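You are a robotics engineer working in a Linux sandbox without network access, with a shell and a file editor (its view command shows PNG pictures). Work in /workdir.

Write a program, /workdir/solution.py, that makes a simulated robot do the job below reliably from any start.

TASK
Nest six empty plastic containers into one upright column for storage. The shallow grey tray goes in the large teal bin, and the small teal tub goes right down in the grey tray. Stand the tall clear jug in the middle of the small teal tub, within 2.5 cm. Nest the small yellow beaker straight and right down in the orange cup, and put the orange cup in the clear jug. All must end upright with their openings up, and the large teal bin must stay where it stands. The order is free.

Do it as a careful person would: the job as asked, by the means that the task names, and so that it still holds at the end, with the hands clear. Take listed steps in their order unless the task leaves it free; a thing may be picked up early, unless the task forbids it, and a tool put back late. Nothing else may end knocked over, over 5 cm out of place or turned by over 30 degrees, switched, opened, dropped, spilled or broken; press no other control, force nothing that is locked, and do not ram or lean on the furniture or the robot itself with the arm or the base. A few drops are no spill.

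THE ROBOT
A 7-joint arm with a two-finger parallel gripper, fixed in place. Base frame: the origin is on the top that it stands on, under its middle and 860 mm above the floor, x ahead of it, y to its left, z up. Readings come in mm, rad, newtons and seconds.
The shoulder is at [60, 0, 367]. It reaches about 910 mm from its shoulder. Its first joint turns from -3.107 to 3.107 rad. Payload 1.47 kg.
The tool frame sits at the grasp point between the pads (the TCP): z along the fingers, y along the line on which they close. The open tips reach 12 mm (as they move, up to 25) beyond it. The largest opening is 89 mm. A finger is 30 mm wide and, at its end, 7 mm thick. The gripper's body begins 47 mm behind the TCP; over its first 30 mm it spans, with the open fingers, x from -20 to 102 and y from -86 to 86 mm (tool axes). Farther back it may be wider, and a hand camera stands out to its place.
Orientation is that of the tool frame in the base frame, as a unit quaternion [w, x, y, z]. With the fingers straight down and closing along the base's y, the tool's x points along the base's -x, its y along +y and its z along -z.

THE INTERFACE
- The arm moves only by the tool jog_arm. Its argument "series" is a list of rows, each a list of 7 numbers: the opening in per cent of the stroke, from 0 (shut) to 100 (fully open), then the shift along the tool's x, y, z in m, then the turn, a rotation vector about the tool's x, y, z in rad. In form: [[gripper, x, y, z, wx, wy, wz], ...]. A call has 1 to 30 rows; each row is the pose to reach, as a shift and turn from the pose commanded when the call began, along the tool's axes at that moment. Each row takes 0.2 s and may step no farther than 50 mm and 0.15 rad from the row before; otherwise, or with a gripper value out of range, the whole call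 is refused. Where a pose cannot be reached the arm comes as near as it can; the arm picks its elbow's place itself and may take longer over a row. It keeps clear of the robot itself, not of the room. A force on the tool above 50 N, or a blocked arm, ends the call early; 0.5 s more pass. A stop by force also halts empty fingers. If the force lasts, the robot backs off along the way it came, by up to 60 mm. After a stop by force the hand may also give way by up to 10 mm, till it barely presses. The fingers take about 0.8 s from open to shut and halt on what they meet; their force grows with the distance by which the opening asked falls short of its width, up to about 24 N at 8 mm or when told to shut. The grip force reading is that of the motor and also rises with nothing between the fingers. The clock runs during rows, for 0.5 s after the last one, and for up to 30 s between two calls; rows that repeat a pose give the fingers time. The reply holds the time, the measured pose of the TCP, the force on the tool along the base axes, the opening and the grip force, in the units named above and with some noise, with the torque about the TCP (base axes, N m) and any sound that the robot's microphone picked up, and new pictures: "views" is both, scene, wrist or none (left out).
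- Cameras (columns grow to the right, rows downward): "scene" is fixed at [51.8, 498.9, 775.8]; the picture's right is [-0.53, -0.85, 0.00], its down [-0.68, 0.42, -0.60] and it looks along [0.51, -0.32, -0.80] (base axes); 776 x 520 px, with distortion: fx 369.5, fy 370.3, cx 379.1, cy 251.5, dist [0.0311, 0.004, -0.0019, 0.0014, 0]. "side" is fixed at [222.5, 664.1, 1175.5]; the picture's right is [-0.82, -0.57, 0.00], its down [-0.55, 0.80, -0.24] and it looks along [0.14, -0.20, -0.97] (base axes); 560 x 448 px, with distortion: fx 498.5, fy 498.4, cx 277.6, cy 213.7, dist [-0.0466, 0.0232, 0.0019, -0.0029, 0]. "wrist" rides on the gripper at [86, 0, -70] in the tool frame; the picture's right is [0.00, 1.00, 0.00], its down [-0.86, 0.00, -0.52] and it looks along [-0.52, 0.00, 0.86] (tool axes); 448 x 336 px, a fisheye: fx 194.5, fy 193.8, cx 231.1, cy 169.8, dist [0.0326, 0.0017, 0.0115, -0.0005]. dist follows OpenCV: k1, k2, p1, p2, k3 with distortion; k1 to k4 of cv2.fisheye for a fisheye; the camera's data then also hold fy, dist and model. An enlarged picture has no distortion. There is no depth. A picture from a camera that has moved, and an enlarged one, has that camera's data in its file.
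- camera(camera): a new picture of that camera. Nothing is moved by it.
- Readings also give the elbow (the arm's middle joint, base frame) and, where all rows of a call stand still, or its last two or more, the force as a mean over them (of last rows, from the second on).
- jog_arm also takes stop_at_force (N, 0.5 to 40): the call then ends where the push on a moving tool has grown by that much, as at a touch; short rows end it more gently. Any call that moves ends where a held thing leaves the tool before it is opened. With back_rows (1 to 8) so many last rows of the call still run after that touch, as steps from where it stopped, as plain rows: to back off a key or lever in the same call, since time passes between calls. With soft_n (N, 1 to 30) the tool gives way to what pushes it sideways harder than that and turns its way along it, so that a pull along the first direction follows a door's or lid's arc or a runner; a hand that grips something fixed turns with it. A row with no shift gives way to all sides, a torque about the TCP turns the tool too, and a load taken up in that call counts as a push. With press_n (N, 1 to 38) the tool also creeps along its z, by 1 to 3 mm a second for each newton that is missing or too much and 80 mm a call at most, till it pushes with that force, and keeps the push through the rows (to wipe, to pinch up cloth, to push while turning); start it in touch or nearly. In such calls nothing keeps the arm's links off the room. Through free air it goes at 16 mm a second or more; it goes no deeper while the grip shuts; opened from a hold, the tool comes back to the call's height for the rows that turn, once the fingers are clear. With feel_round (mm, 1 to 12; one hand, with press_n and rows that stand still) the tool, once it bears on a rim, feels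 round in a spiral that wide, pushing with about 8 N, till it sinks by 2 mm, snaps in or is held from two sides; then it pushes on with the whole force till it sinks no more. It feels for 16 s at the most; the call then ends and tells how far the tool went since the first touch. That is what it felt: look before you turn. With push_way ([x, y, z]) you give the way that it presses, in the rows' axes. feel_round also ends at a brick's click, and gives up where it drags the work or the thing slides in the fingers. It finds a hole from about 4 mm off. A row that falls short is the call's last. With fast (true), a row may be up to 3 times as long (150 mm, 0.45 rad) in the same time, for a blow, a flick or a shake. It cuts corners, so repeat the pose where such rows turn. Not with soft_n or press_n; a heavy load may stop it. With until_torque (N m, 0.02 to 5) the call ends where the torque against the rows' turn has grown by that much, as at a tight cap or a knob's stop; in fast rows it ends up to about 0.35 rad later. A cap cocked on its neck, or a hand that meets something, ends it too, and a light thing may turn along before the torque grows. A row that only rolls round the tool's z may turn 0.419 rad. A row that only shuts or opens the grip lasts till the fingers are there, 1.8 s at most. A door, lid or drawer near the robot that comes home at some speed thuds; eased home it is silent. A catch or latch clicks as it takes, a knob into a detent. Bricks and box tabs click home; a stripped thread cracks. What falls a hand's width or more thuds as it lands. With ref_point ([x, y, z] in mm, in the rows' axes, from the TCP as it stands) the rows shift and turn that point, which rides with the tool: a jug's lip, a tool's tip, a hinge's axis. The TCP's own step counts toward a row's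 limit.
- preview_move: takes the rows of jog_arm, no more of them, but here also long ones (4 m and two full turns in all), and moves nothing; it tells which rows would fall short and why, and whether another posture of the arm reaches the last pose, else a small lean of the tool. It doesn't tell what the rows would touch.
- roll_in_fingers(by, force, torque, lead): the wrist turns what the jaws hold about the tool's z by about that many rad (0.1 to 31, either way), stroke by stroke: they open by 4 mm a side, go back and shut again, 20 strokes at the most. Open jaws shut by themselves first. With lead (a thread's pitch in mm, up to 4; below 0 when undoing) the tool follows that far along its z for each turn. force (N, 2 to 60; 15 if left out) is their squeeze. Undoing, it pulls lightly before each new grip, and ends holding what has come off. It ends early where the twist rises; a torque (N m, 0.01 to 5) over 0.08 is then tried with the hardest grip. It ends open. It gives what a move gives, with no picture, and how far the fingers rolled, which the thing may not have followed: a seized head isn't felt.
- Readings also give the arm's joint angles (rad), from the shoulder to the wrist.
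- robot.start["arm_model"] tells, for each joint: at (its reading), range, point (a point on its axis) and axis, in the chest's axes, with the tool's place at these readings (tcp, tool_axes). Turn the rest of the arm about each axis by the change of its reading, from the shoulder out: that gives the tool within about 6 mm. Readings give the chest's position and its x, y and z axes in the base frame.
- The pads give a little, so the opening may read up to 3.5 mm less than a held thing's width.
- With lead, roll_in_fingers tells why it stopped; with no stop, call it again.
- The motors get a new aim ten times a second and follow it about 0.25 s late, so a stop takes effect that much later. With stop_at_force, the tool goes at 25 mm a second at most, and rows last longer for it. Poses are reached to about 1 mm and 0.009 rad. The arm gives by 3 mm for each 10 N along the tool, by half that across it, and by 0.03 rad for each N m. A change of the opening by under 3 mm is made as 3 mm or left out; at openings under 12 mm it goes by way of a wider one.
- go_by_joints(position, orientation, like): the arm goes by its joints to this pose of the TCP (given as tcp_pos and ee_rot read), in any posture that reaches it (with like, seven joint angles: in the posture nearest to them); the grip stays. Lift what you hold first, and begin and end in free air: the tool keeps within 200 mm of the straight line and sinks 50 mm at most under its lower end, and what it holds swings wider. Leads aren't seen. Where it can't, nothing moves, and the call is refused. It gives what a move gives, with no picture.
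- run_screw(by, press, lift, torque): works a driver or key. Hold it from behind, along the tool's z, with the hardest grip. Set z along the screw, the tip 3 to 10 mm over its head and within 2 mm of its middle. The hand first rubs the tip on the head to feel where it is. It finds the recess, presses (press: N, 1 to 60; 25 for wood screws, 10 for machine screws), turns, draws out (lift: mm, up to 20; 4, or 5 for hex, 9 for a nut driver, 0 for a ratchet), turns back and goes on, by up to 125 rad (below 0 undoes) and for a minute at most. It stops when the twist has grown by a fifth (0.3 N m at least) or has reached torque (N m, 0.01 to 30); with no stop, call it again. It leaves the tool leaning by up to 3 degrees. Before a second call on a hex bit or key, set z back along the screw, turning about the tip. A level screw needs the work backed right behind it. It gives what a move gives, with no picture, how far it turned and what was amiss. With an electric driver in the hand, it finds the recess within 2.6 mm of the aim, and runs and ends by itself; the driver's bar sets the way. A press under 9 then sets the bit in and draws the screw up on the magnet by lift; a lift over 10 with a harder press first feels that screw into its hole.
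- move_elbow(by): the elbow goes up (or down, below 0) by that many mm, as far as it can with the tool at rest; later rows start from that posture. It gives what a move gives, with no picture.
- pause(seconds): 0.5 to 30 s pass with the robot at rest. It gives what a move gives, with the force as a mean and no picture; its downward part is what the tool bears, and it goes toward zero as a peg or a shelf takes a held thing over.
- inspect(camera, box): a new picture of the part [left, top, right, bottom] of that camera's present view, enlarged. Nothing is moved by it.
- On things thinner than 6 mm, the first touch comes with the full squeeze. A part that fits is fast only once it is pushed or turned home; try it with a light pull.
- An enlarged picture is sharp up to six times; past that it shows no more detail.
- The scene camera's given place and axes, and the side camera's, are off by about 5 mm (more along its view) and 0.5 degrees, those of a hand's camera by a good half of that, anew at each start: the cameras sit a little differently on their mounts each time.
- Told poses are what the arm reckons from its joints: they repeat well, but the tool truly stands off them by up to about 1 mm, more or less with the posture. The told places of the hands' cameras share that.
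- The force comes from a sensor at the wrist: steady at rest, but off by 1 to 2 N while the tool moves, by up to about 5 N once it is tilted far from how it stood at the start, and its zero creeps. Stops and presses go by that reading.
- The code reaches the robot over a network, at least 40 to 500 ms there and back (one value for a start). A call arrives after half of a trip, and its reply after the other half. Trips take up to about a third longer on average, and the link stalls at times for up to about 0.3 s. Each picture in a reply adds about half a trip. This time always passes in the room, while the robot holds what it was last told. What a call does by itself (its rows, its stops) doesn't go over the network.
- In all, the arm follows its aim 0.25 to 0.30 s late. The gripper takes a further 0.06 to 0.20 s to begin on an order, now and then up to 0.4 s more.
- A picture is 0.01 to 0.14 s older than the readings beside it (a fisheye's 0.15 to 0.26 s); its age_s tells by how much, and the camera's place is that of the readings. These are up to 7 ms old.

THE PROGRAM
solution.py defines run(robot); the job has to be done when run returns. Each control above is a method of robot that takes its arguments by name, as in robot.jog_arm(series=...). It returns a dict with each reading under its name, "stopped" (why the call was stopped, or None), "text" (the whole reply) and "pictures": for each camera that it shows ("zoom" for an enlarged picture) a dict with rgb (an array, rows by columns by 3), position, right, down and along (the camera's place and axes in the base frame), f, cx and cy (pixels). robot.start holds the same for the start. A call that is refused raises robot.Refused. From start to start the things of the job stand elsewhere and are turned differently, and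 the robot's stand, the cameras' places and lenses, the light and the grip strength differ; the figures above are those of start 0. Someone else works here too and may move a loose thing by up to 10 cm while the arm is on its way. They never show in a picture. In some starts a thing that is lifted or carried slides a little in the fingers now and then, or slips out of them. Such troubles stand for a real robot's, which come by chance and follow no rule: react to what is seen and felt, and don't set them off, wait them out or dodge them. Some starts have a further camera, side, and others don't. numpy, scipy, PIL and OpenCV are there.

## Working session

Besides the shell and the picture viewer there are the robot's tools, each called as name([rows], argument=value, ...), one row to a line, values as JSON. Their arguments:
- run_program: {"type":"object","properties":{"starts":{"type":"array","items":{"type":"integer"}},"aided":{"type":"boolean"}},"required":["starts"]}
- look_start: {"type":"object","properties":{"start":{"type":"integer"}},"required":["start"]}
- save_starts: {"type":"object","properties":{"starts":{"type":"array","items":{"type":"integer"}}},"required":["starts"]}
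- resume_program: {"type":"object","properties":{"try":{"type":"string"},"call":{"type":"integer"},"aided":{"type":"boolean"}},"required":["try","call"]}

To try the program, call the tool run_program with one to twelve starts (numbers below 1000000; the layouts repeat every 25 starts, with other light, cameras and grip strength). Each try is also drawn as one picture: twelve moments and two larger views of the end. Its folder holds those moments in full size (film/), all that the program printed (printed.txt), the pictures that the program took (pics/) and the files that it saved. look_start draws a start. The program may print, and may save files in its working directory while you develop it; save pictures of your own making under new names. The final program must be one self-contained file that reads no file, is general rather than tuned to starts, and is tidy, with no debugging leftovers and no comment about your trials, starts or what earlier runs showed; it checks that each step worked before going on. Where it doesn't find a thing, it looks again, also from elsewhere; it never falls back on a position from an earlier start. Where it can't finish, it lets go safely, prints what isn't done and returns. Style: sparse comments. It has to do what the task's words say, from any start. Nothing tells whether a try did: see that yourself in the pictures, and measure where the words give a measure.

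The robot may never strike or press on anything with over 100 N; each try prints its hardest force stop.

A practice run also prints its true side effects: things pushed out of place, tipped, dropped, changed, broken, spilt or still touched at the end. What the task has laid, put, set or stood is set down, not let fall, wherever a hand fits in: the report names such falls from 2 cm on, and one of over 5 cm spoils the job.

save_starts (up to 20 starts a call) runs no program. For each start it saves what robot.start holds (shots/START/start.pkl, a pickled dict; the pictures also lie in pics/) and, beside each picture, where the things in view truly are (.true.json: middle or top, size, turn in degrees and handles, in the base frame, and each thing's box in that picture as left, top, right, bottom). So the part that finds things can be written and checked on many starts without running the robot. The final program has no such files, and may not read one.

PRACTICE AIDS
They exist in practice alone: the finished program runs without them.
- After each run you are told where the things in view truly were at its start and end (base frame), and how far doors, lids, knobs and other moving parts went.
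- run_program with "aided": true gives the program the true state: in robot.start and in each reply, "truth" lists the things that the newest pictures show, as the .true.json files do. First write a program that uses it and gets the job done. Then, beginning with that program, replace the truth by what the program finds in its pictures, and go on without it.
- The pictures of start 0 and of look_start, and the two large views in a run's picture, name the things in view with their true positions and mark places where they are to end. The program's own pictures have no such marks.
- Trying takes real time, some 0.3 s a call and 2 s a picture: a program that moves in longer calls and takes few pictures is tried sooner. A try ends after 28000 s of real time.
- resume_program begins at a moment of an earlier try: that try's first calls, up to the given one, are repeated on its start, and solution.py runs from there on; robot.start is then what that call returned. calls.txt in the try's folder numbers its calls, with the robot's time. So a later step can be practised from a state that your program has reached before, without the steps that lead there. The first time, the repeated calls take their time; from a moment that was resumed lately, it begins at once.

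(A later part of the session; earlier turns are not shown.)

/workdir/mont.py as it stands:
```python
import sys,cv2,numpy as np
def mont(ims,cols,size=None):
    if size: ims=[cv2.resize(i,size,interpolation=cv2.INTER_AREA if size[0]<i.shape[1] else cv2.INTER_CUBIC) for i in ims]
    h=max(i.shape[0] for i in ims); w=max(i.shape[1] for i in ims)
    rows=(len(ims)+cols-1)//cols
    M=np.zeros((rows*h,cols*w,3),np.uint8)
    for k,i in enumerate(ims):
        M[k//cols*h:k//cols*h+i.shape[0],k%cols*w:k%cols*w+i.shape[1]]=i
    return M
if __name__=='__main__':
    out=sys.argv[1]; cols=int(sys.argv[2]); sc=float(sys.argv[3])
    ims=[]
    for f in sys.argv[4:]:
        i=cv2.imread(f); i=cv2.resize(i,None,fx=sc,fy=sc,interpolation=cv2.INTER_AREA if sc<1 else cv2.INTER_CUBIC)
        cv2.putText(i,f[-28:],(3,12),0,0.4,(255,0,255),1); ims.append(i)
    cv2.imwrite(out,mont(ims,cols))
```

View /workdir/v/a.png

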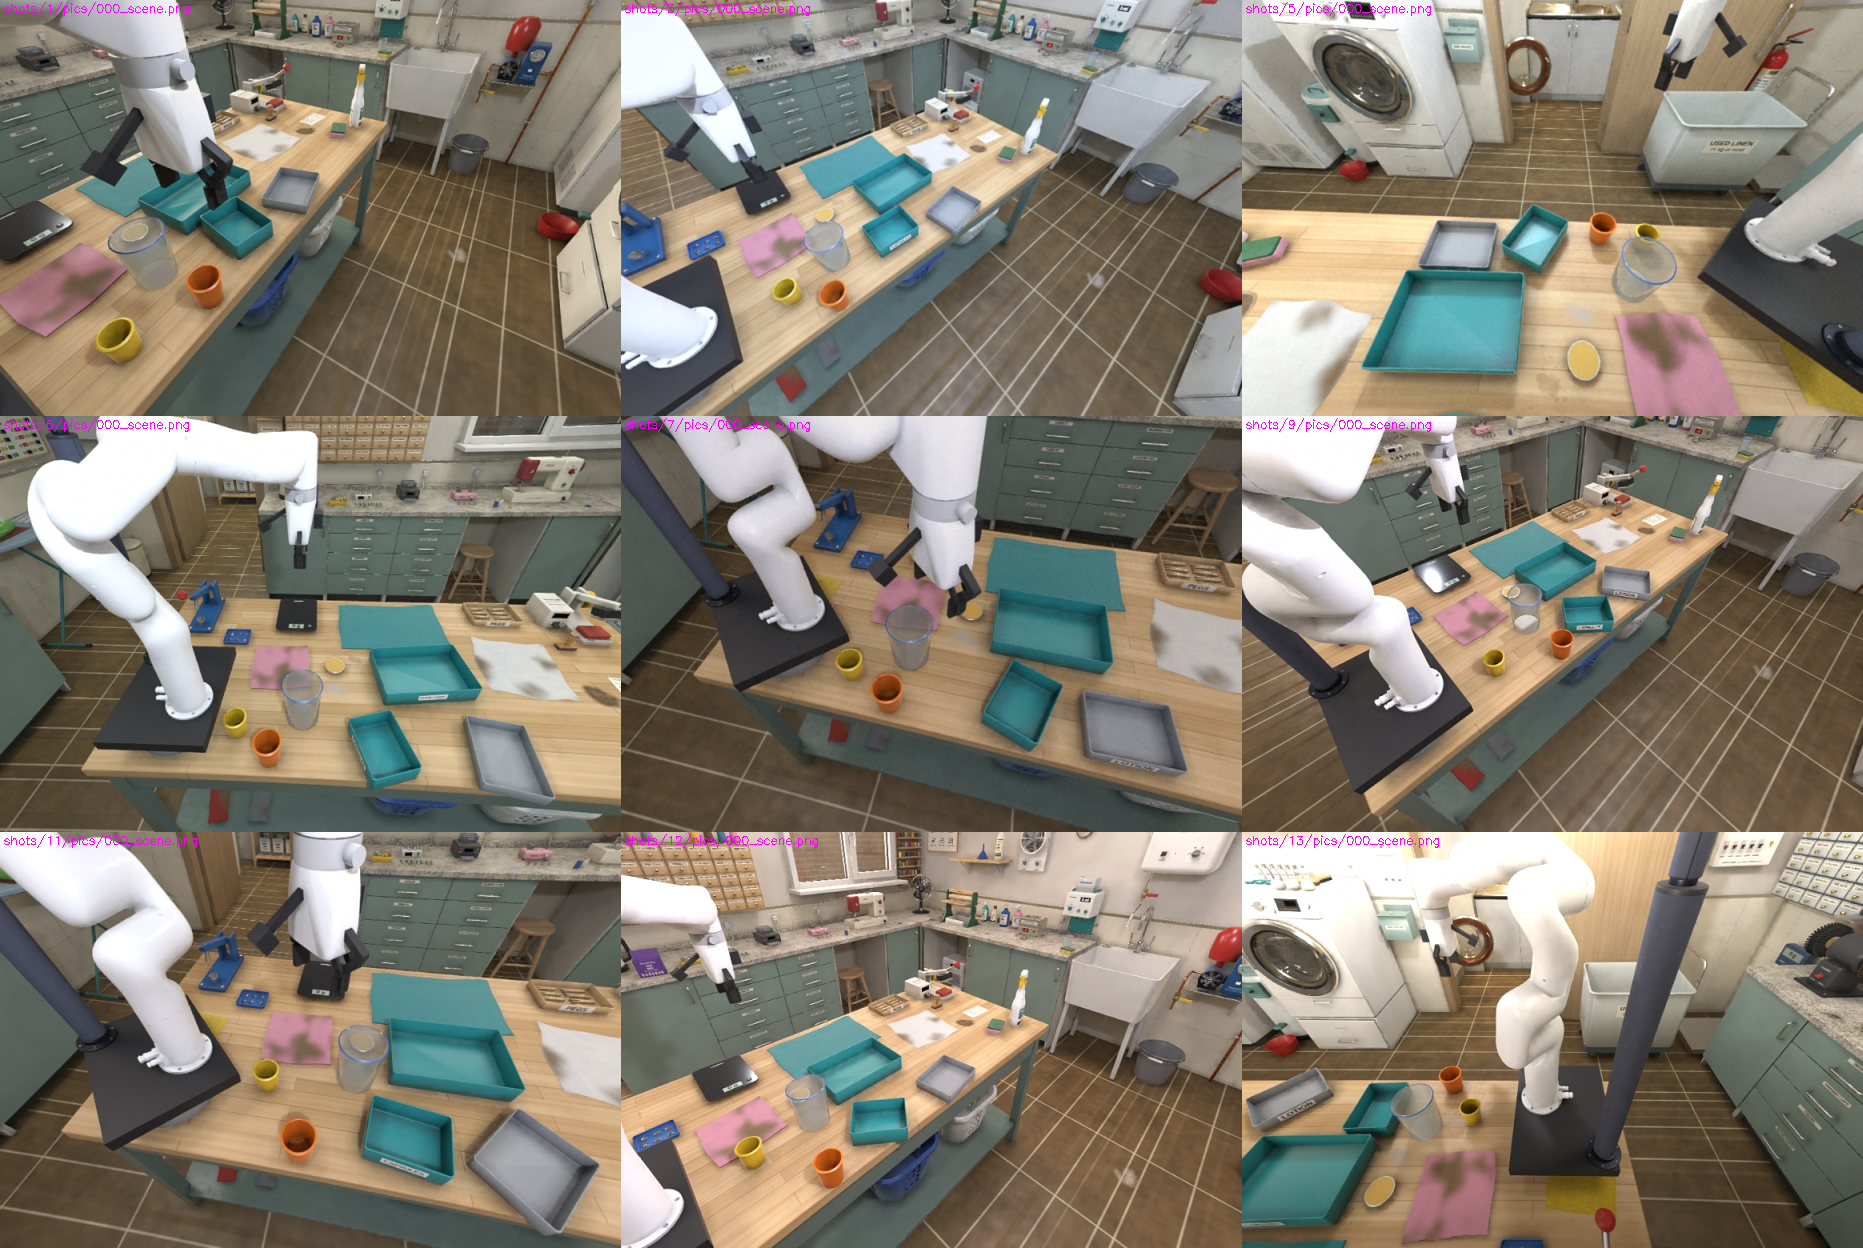

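View /workdir/v/b.png

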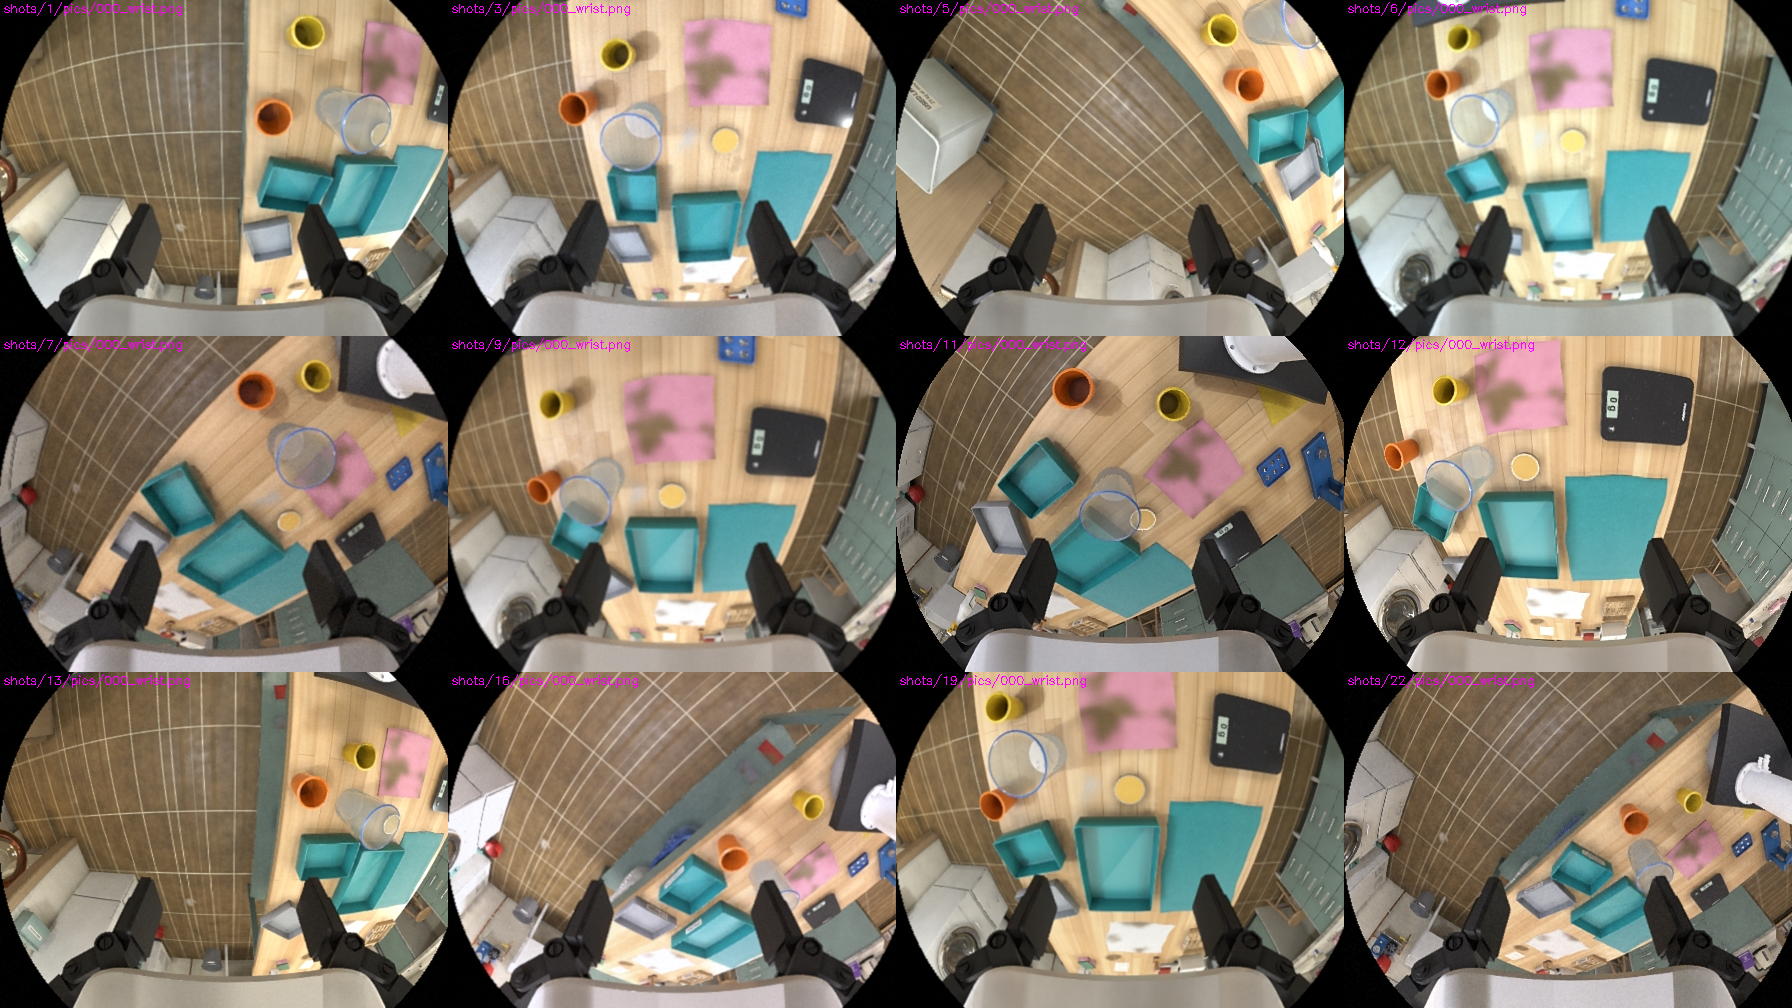

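```bash
cd /workdir
cat > lib0.py <<'E'
import numpy as np, pickle
from scipy.spatial.transform import Rotation as Rot
def quat2R(q): return Rot.from_quat([q[1],q[2],q[3],q[0]]).as_matrix()
def R2quat(R):
    q=Rot.from_matrix(R).as_quat(); return [float(q[3]),float(q[0]),float(q[1]),float(q[2])]
def rv(v): return Rot.from_rotvec(v).as_matrix()
DOWN=np.diag([-1.,1,-1])
def down(yaw): return rv([0,0,yaw])@DOWN
class A:
    def __init__(s,robot):
        s.r=robot; s.last=robot.start; s.g=100; s.truth={}; s.up(robot.start)
    def up(s,o):
        if 'tcp_pos' in o: s.last=o
        for t in o.get('truth') or []:
            if 'size' in t: s.truth[t['name']]=t
        return o
    @property
    def p(s): return np.array(s.last['tcp_pos'],float)
    @property
    def R(s): return quat2R(s.last['ee_rot'])
    def go(s,p,R=None,g=None,step=35,astep=0.12,**kw):
        if R is None: R=s.R
        if g is not None: s.g=g
        d=s.R.T@(np.array(p,float)-s.p); w=Rot.from_matrix(s.R.T@R).as_rotvec()
        n=int(max(1,np.ceil(np.linalg.norm(d)/step),np.ceil(np.linalg.norm(w)/astep)))
        if n>30:
            f=29/n; s.go(s.p+s.R@d*f,s.R@rv(w*f),step=step,astep=astep,**kw)
            if s.last['stopped']: return s.last
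            return s.go(p,R,step=step,astep=astep,**kw)
        rows=[[float(s.g)]+[float(x) for x in d*k/n/1000]+[float(x) for x in w*k/n] for k in range(1,n+1)]
        o=s.up(s.r.jog_arm(series=rows,**kw))
        if o['stopped']: print('STOP',o['stopped'])
        return o
    def grip(s,g,n=3):
        s.g=g; return s.up(s.r.jog_arm(series=[[float(g),0,0,0,0,0,0]]*n))
    def st(s,m=''):
        o=s.last; print(m,'t',o['time'],o['tcp_pos'],'F',o['wrist_force'],'T',o['torque'],'w',o['gripper_width'],'gf',o['grasp_force'])
def project(c,P):
    P=np.atleast_2d(P)-c['position']; x,y,z=P@c['right'],P@c['down'],P@c['along']
    k=c.get('dist'); fy=c.get('fy',c['f'])
    if c.get('model')=='fisheye':
        r=np.hypot(x,y)+1e-9; t=np.arctan2(r,z); d=t*(1+k[0]*t**2+k[1]*t**4+k[2]*t**6+k[3]*t**8)/r
        a,b=x*d,y*d
    else:
        a,b=x/z,y/z
        if k is not None:
            r=a*a+b*b; m=1+k[0]*r+k[1]*r*r+k[4]*r**3
            a,b=a*m+2*k[2]*a*b+k[3]*(r+2*a*a),b*m+k[2]*(r+2*b*b)+2*k[3]*a*b
    return np.stack([c['f']*a+c['cx'],fy*b+c['cy']],1)
def zoom(a,cam,c,P,rad):
    P=np.array(P,float)
    pts=P+rad*np.array([c['right'],-c['right'],c['down'],-c['down']])
    uv=project(c,pts); H,W=c['rgb'].shape[:2]
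    box=[int(max(0,uv[:,0].min())),int(max(0,uv[:,1].min())),int(min(W,uv[:,0].max())),int(min(H,uv[:,1].max()))]
    o=a.up(a.r.inspect(camera=cam,box=box)); return o['pictures']['zoom']
E
cat > ex1.py <<'E'
def run(robot):
    a=A(robot); S=robot.start['pictures']['scene']; log={}
    print(a.truth)
    T=dict(a.truth)
    for n,rad in [('litre jug',110),('measuring cup',70),('small beaker',65),('capsule tub',130),('lotion tray',140)]:
        z=zoom(a,'scene',S,T[n]['centre'],rad); log[n]=z
        print(n,{k:(v if k!='rgb' else v.shape) for k,v in z.items()})
    print(a.last['text'])
    # gripper towards the scene camera
    P=S['position']+S['along']*330
    print('P',P)
    z=np.array([1,0,0.]); z=z-S['along']*(z@S['along']); z/=np.linalg.norm(z)
    z=S['down'].copy(); x=S['along'].copy(); R=np.stack([x,np.cross(z,x),z],1)
    P=P+z*50
    try:
        o=a.up(robot.go_by_joints(position=[float(v) for v in P],orientation=R2quat(R))); print(o['text'])
    except robot.Refused as e: print('ref',e)
    for g in (100,75,50,25,0):
        o=a.grip(g,5); print(o['text'])
        log['g%d'%g]=(zoom(a,'scene',S,a.p-a.R[:,2]*50,110),a.p,a.R,a.last['gripper_width'])
    R2=a.R@rv([0,0,np.pi/2]); a.go(a.p,R2); print(a.last['text'])
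    log['side']=(zoom(a,'scene',S,a.p-a.R[:,2]*50,130),a.p,a.R,a.last['gripper_width'])
    o=a.up(robot.camera(camera='wrist')); print(o['text']); log['w']=o['pictures']['wrist']
    o=a.up(robot.inspect(camera='wrist',box=[150,150,310,310])); log['wz']=o['pictures']['zoom']; print({k:(v if k!='rgb' else v.shape) for k,v in log['wz'].items()})
    pickle.dump(log,open('log.pkl','wb'))
E
cat lib0.py ex1.py > solution.py
```

```text
(no output)
```

run_program(starts=[1], aided=true)

```text
start 1: the program ran to its end; ended at 21 s after 20 calls; force stops 0; side effects: none; picture: runs/003_start1/film.png
truly, at the start (base frame, mm): lotion tray middle [879.0, -53.0, 20.0], turned -164.0 degrees; room caddy middle [700.0, 200.0, 30.0], turned 180.0 degrees; capsule tub middle [638.0, -20.0, 30.0], turned 78.0 degrees; litre jug middle [420.0, 60.0, 75.0], turned 180.0 degrees; small beaker middle [267.0, -46.0, 35.0], turned 15.0 degrees; measuring cup middle [440.0, -104.0, 40.0], turned 114.0 degrees
truly, at the end (base frame, mm): lotion tray middle [879.0, -53.0, 20.0], turned -164.0 degrees; room caddy middle [700.0, 200.0, 30.0], turned 180.0 degrees; capsule tub middle [638.0, -20.0, 30.0], turned 78.0 degrees; litre jug middle [420.0, 60.0, 75.0], turned 180.0 degrees; small beaker middle [267.0, -46.0, 35.0], turned 15.0 degrees; measuring cup middle [440.0, -104.0, 40.0], turned 114.0 degrees
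81.7, 369.7]
ee_rot: [0.088, 0.908, 0.253, -0.323]
wrist_force: [0.0, 0.2, 0.0]
mean force: [-0.06, 0.15, 0.0]
torque: [-0.03, 0.01, 0.02]
gripper_width: 67.0
grasp_force: 0.0
joint angles: [-0.635, 0.365, 0.103, 1.529, -0.625, 1.616, -0.986]
elbow: [186.2, -86.0, 622.0]
joints allow a turn about the tool's z of: [4.189, -2.094]
chest position: [-0.1, -0.1, 367.1]
chest axes: [[1.0, 0.0, 0.0], [0.0, 1.0, 0.0], [0.0, 0.0, 1.0]]
time: 12.3
tcp_pos: [413.8, -381.7, 369.7]
ee_rot: [0.09, 0.907, 0.257, -0.322]
wrist_force: [0.0, 0.1, 0.0]
mean force: [-0.02, 0.06, 0.06]
torque: [-0.01, 0.0, 0.02]
gripper_width: 43.9
grasp_force: 0.1
joint angles: [-0.635, 0.36, 0.105, 1.538, -0.627, 1.611, -0.991]
elbow: [185.1, -86.0, 622.8]
joints allow a turn about the tool's z of: [4.189, -2.094]
chest position: [-0.1, -0.1, 367.1]
chest axes: [[1.0, 0.0, 0.0], [0.0, 1.0, 0.0], [0.0, 0.0, 1.0]]
time: 14.6
tcp_pos: [413.8, -381.6, 369.7]
ee_rot: [0.09, 0.907, 0.257, -0.322]
wrist_force: [-0.1, 0.1, 0.1]
mean force: [-0.03, 0.05, 0.09]
torque: [-0.01, -0.02, 0.02]
gripper_width: 22.0
grasp_force: 0.0
joint angles: [-0.635, 0.36, 0.105, 1.538, -0.627, 1.611, -0.99]
elbow: [185.1, -86.0, 622.8]
joints allow a turn about the tool's z of: [4.189, -2.094]
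chest position: [-0.1, -0.1, 367.1]
chest axes: [[1.0, 0.0, 0.0], [0.0, 1.0, 0.0], [0.0, 0.0, 1.0]]
time: 16.9
tcp_pos: [413.8, -381.7, 369.7]
ee_rot: [0.09, 0.907, 0.257, -0.322]
wrist_force: [0.0, 0.0, 0.1]
mean force: [-0.03, 0.04, 0.09]
torque: [0.02, -0.01, 0.0]
gripper_width: 0.0
grasp_force: 22.6
joint angles: [-0.635, 0.36, 0.105, 1.538, -0.627, 1.611, -0.991]
elbow: [185.1, -86.0, 622.8]
joints allow a turn about the tool's z of: [4.189, -2.094]
chest position: [-0.1, -0.1, 367.1]
chest axes: [[1.0, 0.0, 0.0], [0.0, 1.0, 0.0], [0.0, 0.0, 1.0]]
time: 20.6
tcp_pos: [413.6, -381.6, 369.5]
ee_rot: [0.292, 0.82, -0.464, -0.163]
wrist_force: [0.0, 0.0, 0.1]
torque: [0.02, -0.01, 0.0]
gripper_width: 0.0
grasp_force: 22.0
joint angles: [-0.489, 0.356, -0.079, 1.545, -0.574, 1.581, 0.559]
elbow: [192.1, -75.0, 623.0]
joints allow a turn about the tool's z of: [2.618, -3.665]
chest position: [-0.1, -0.1, 367.1]
chest axes: [[1.0, 0.0, 0.0], [0.0, 1.0, 0.0], [0.0, 0.0, 1.0]]
taken
{'position': array([ 496.7, -432.4,  424.5]), 'right': array([-0.6644, -0.4013,  0.6305]), 'down': array([-0.165 ,  0.9016,  0.3998]), 'along': array([-0.7289,  0.1616, -0.6653]), 'f': 430.2, 'cx': 227.2, 'cy': 49.6, 'age_s': 0.178, 'rgb': (448, 448, 3)}
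```

```bash
cd /workdir; ls runs/003_start1 runs/003_start1/pics; head -c 2500 runs/003_start1/printed.txt; cat runs/003_start1/calls.txt | cut -c1-150; python3 - <<'E'
import pickle,cv2,numpy as np
from mont import mont
L=pickle.load(open('runs/003_start1/log.pkl','rb'))
cv2.imwrite('v/a.png',mont([L[n]['rgb'][...,::-1] for n in ['litre jug','measuring cup','small beaker','capsule tub','lotion tray','wz']],3,(600,600)))
cv2.imwrite('v/b.png',mont([L[n][0]['rgb'][...,::-1] for n in ['g100','g75','g50','g25','g0','side']],3,(600,600)))
E
```

```text
runs/003_start1:
calls.txt
film
film.png
log.pkl
pics
printed.txt
solution.py

runs/003_start1/pics:
000_scene.json
000_scene.png
000_side.json
000_side.png
000_wrist.json
000_wrist.png
001_zoom.json
001_zoom.png
002_zoom.json
002_zoom.png
003_zoom.json
003_zoom.png
004_zoom.json
004_zoom.png
005_zoom.json
005_zoom.png
009_zoom.json
009_zoom.png
011_zoom.json
011_zoom.png
014_zoom.json
014_zoom.png
016_zoom.json
016_zoom.png
018_zoom.json
018_zoom.png
021_zoom.json
021_zoom.png
022_wrist.json
022_wrist.png
023_zoom.json
023_zoom.png
{'lotion tray': {'name': 'lotion tray', 'centre': [879.0, -53.0, 20.0], 'size': [190.0, 150.0, 40.0], 'yaw': -164.0, 'tilt': 0, 'foot_top_z': [0.0, 40.0]}, 'room caddy': {'name': 'room caddy', 'centre': [700.0, 200.0, 30.0], 'size': [300.0, 200.0, 60.0], 'yaw': 180.0, 'tilt': 0, 'foot_top_z': [0.0, 60.0]}, 'capsule tub': {'name': 'capsule tub', 'centre': [638.0, -20.0, 30.0], 'size': [170.0, 130.0, 60.0], 'yaw': 78.0, 'tilt': 0, 'foot_top_z': [0.0, 60.0]}, 'litre jug': {'name': 'litre jug', 'centre': [420.0, 60.0, 75.0], 'size': [110.0, 105.0, 150.0], 'yaw': 180.0, 'tilt': 0, 'foot_top_z': [0.0, 150.0]}, 'small beaker': {'name': 'small beaker', 'centre': [267.0, -46.0, 35.0], 'size': [60.0, 57.0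, 70.0], 'yaw': 15.0, 'tilt': 0, 'foot_top_z': [0.0, 70.0]}, 'measuring cup': {'name': 'measuring cup', 'centre': [440.0, -104.0, 40.0], 'size': [70.0, 67.0, 80.0], 'yaw': 114.0, 'tilt': 0, 'foot_top_z': [0.0, 80.0]}}
litre jug {'position': array([ 222.3, -498.6,  616.4]), 'right': array([ 0.5198, -0.8543,  0.    ]), 'down': array([-0.5384, -0.3275, -0.7764]), 'along': array([ 0.6633,  0.4036, -0.6302]), 'f': 1639.9, 'cx': 1270.1, 'cy': -47.4, 'age_s': 0.098, 'rgb': (519, 776, 3)}
measuring cup {'position': array([ 222.3, -498.6,  616.4]), 'right': array([ 0.5198, -0.8543,  0.    ]), 'down': array([-0.5384, -0.3275, -0.7764]), 'along': array([ 0.6633,  0.4036, -0.6302]), 'f': 2453.8, 'cx': 1215.7, 'cy': -476.2, 'age_s': 0.118, 'rgb': (519, 776, 3)}
small beaker {'position': array([ 222.3, -498.6,  616.4]), 'right': array([ 0.5198, -0.8543,  0.    ]), 'down': array([-0.5384, -0.3275, -0.7764]), 'along': array([ 0.6633,  0.4036, -0.6302]), 'f': 2273.7, 'cx': 1819.3, 'cy': -832.1, 'age_s': 0.081, 'rgb': (519, 776, 3)}
capsule tub {'position': array([ 222.3, -498.6,  616.4]), 'right': array([ 0.5198, -0.8543,  0.    ]), 'down': array([-0.5384, -0.3275, -0.7764]), 'along': array([ 0.6633,  0.4036, -0.6302]), 'f': 1674.2, 'cx': 775.8, 'cy': 111.4, 'age_s': 0.101, 'rgb': (519, 776, 3)}
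lotion tray {'position': array([ 222.3, -498.6,  616.4]), 'right': array([ 0.5198, -0.8543,  0.    ]), 'down': array([-0.5384, -0.3275, -0.7764]), 'along': array([ 0.6633,  0.4036, -0.6302]), 'f': 1853.1, 'cx': 464.3, 'cy': 330.0, 'age_s': 0.121, 'rgb': (519, 776, 3)}
time: 0.0
tcp_pos: [423.7, -187.4, 372.8]
ee_rot: [0.002, 0.002, 1.0, 0.002]
wrist_force: [0.0, 0.0, 0.0]
torque: [0.0, 0.0, 0.0]
gripper_width: 88.9
grasp_force: 0.1
joint angles: [-0.845, -0.244, 0.333, 2.15, 0.089, 1.222, 2.1 0.1 s inspect
2 0.3 s inspect
3 0.6 s inspect
4 0.8 s inspect
5 1.0 s inspect
6 6.0 s go_by_joints
7 7.7 s jog_arm
8 7.8 s inspect
9 9.9 s jog_arm
10 10.1 s inspect
11 12.3 s jog_arm
12 12.4 s inspect
13 14.6 s jog_arm
14 14.7 s inspect
15 16.9 s jog_arm
16 17.0 s inspect
17 20.6 s jog_arm
18 20.7 s inspect
19 21.0 s camera
20 21.2 s inspect
```

View /workdir/v/a.png

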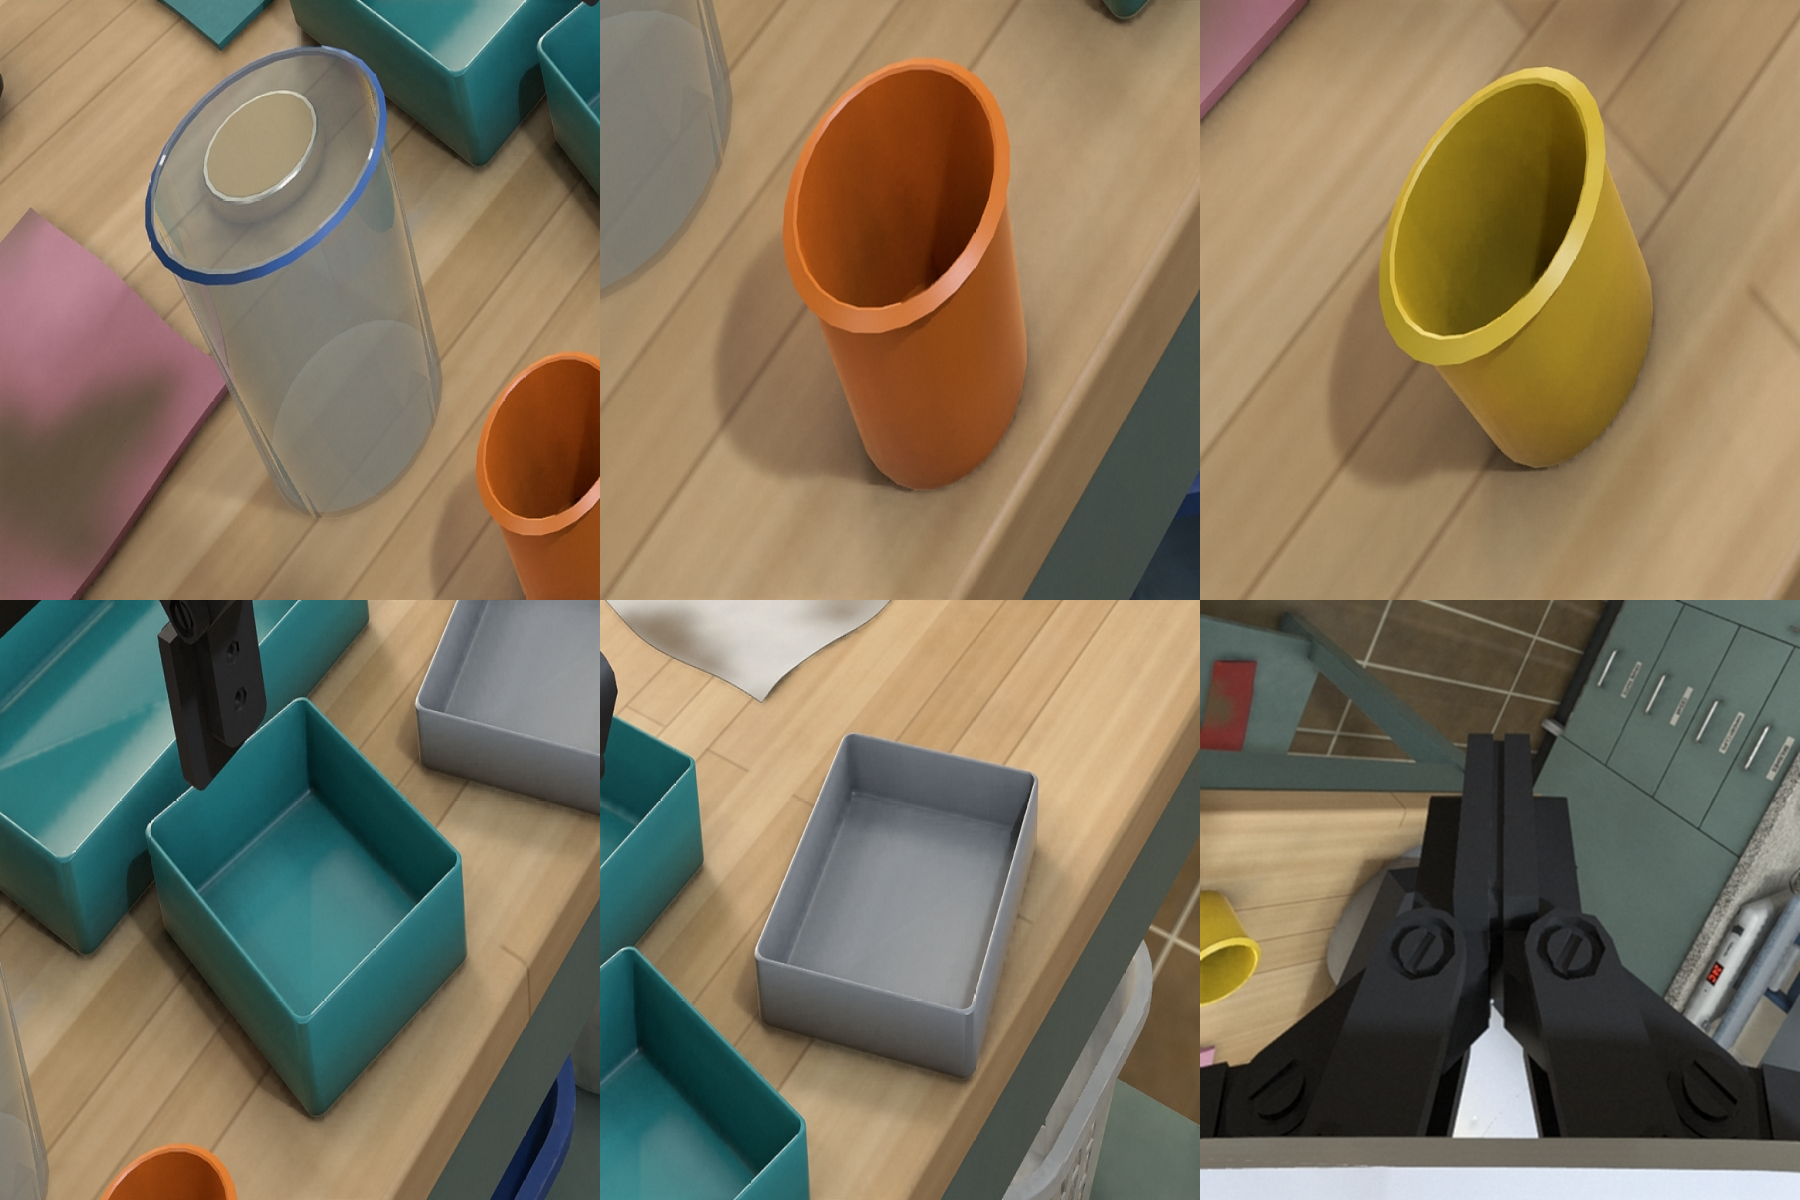

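View /workdir/v/b.png

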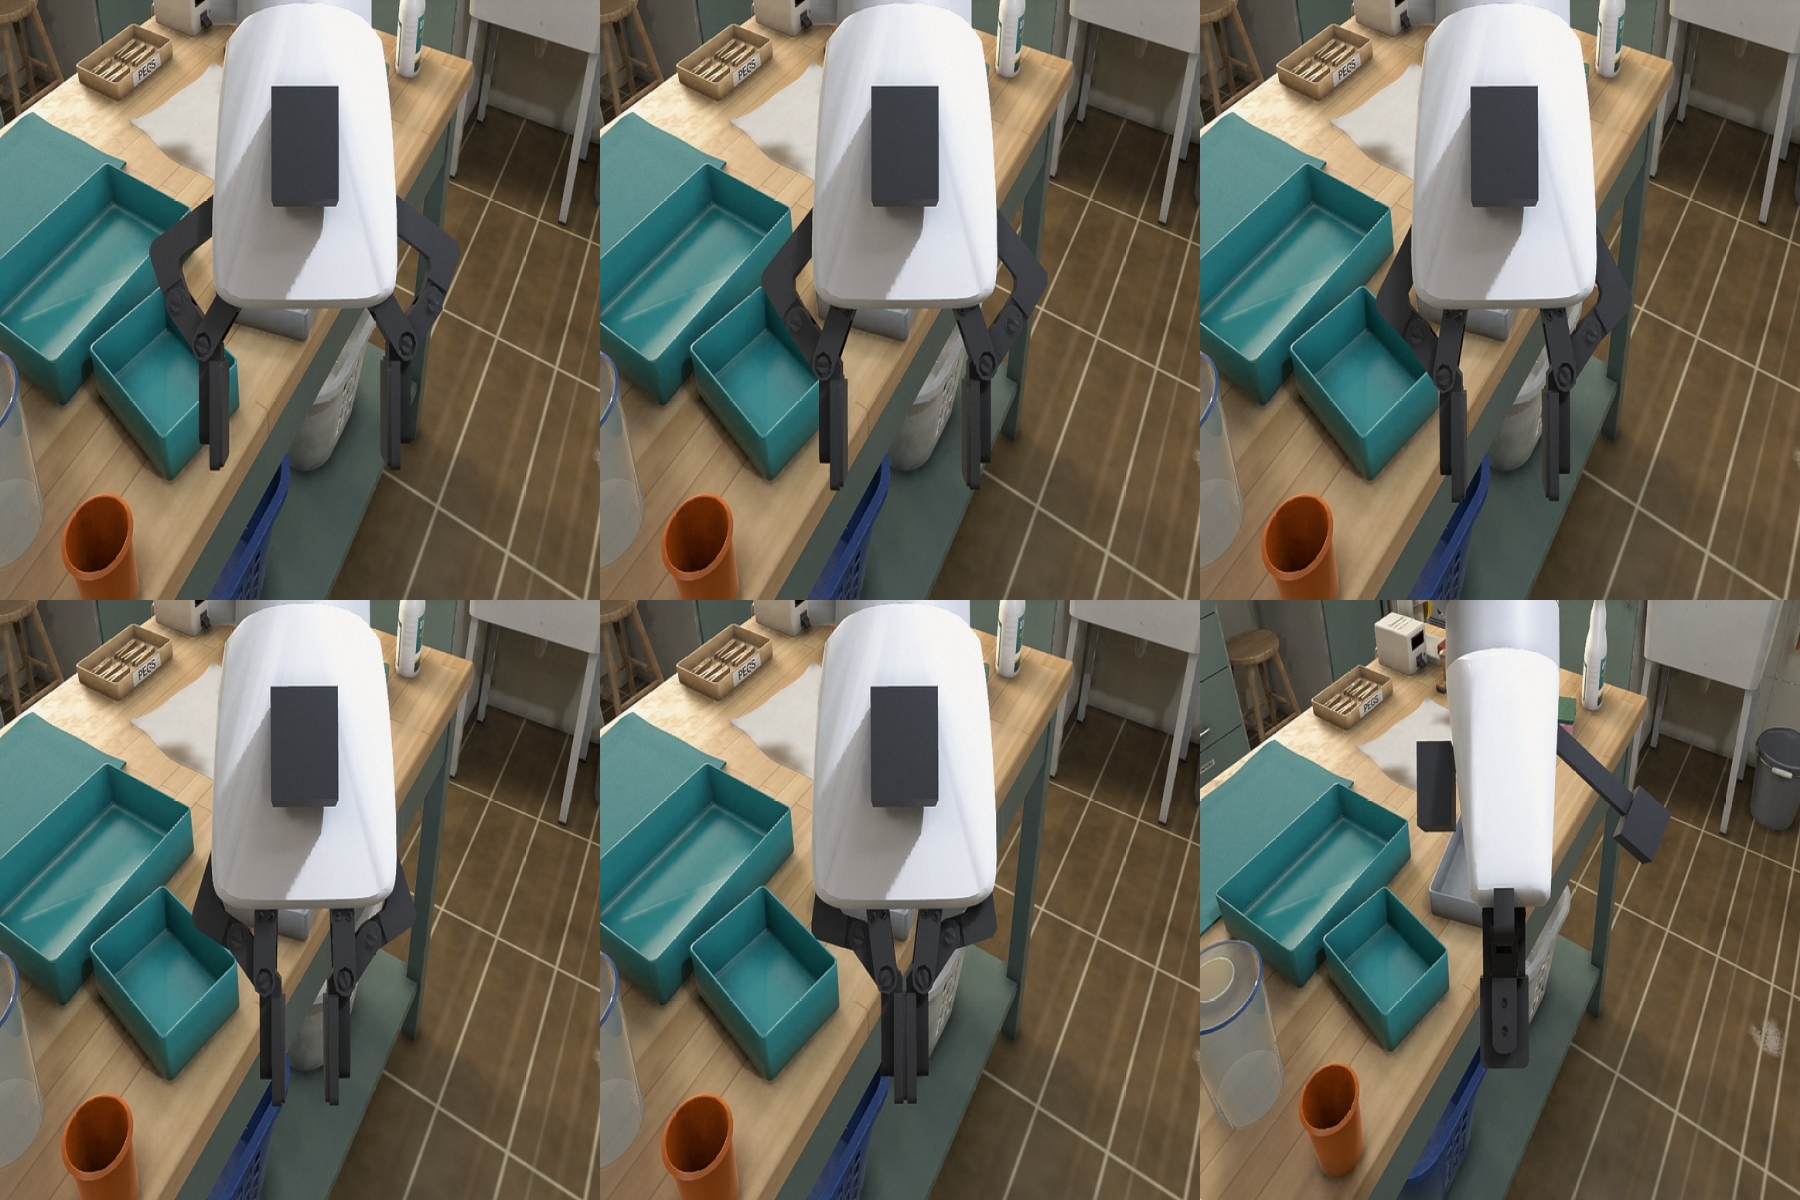

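```bash
cd /workdir; python3 - <<'E'
import pickle,cv2,numpy as np
from mont import mont
from lib0 import *
L=pickle.load(open('runs/003_start1/log.pkl','rb'))
def rect(c,O,U,V,ur,vr,s=5):
    u=np.arange(ur[0],ur[1],1/s); v=np.arange(vr[0],vr[1],1/s)
    uu,vv=np.meshgrid(u,v)
    P=O+uu.reshape(-1,1)*U+vv.reshape(-1,1)*V
    m=project(c,P).reshape(len(v),len(u),2).astype(np.float32)
    im=cv2.remap(c['rgb'],m[...,0],m[...,1],cv2.INTER_CUBIC)[...,::-1].copy()
    im=(255*(im/255.)**0.6).astype(np.uint8)
    g=im.copy()
    for a in range(int(np.ceil(ur[0]/10))*10,ur[1],10):
        cv2.line(g,(int((a-ur[0])*s),0),(int((a-ur[0])*s),im.shape[0]),(0,0,255),1); cv2.putText(im,str(a),(int((a-ur[0])*s)-8,12),0,0.4,(0,0,0),1)
    for a in range(int(np.ceil(vr[0]/10))*10,vr[1],10):
        cv2.line(g,(0,int((a-vr[0])*s)),(im.shape[1],int((a-vr[0])*s)),(0,0,255),1); cv2.putText(im,str(a),(0,int((a-vr[0])*s)),0,0.4,(0,0,0),1)
    return cv2.addWeighted(im,0.7,g,0.3,0)
ims=[]
for n in ['g75','g50','g25','g0']:
    c,p,R,w=L[n]; ims.append(rect(c,p-R[:,0]*5,R[:,1],R[:,2],(-85,85),(-75,35)))
cv2.imwrite('v/a.png',mont(ims,2))
ims=[]
for n,C,h,r in [('litre jug',(420,60),150,70),('measuring cup',(440,-104),80,47),('small beaker',(267,-46),70,47)]:
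    ims.append(rect(L[n],np.array([*C,h]),np.array([1,0,0]),np.array([0,-1,0]),(-r,r),(-r,r),s=300/r))
for n,C,h,r in [('litre jug',(420,60),75,90),('measuring cup',(440,-104),40,60),('small beaker',(267,-46),35,60)]:
    d=np.array([*C,0])-L[n]['position']; d[2]=0; d/=np.linalg.norm(d)
    ims.append(rect(L[n],np.array([*C,0]),np.cross(d,[0,0,1]),np.array([0,0,-1]),(-r,r),(-h-r,-h+r),s=300/r))
cv2.imwrite('v/b.png',mont(ims,3))
E
```

```text
(no output)
```

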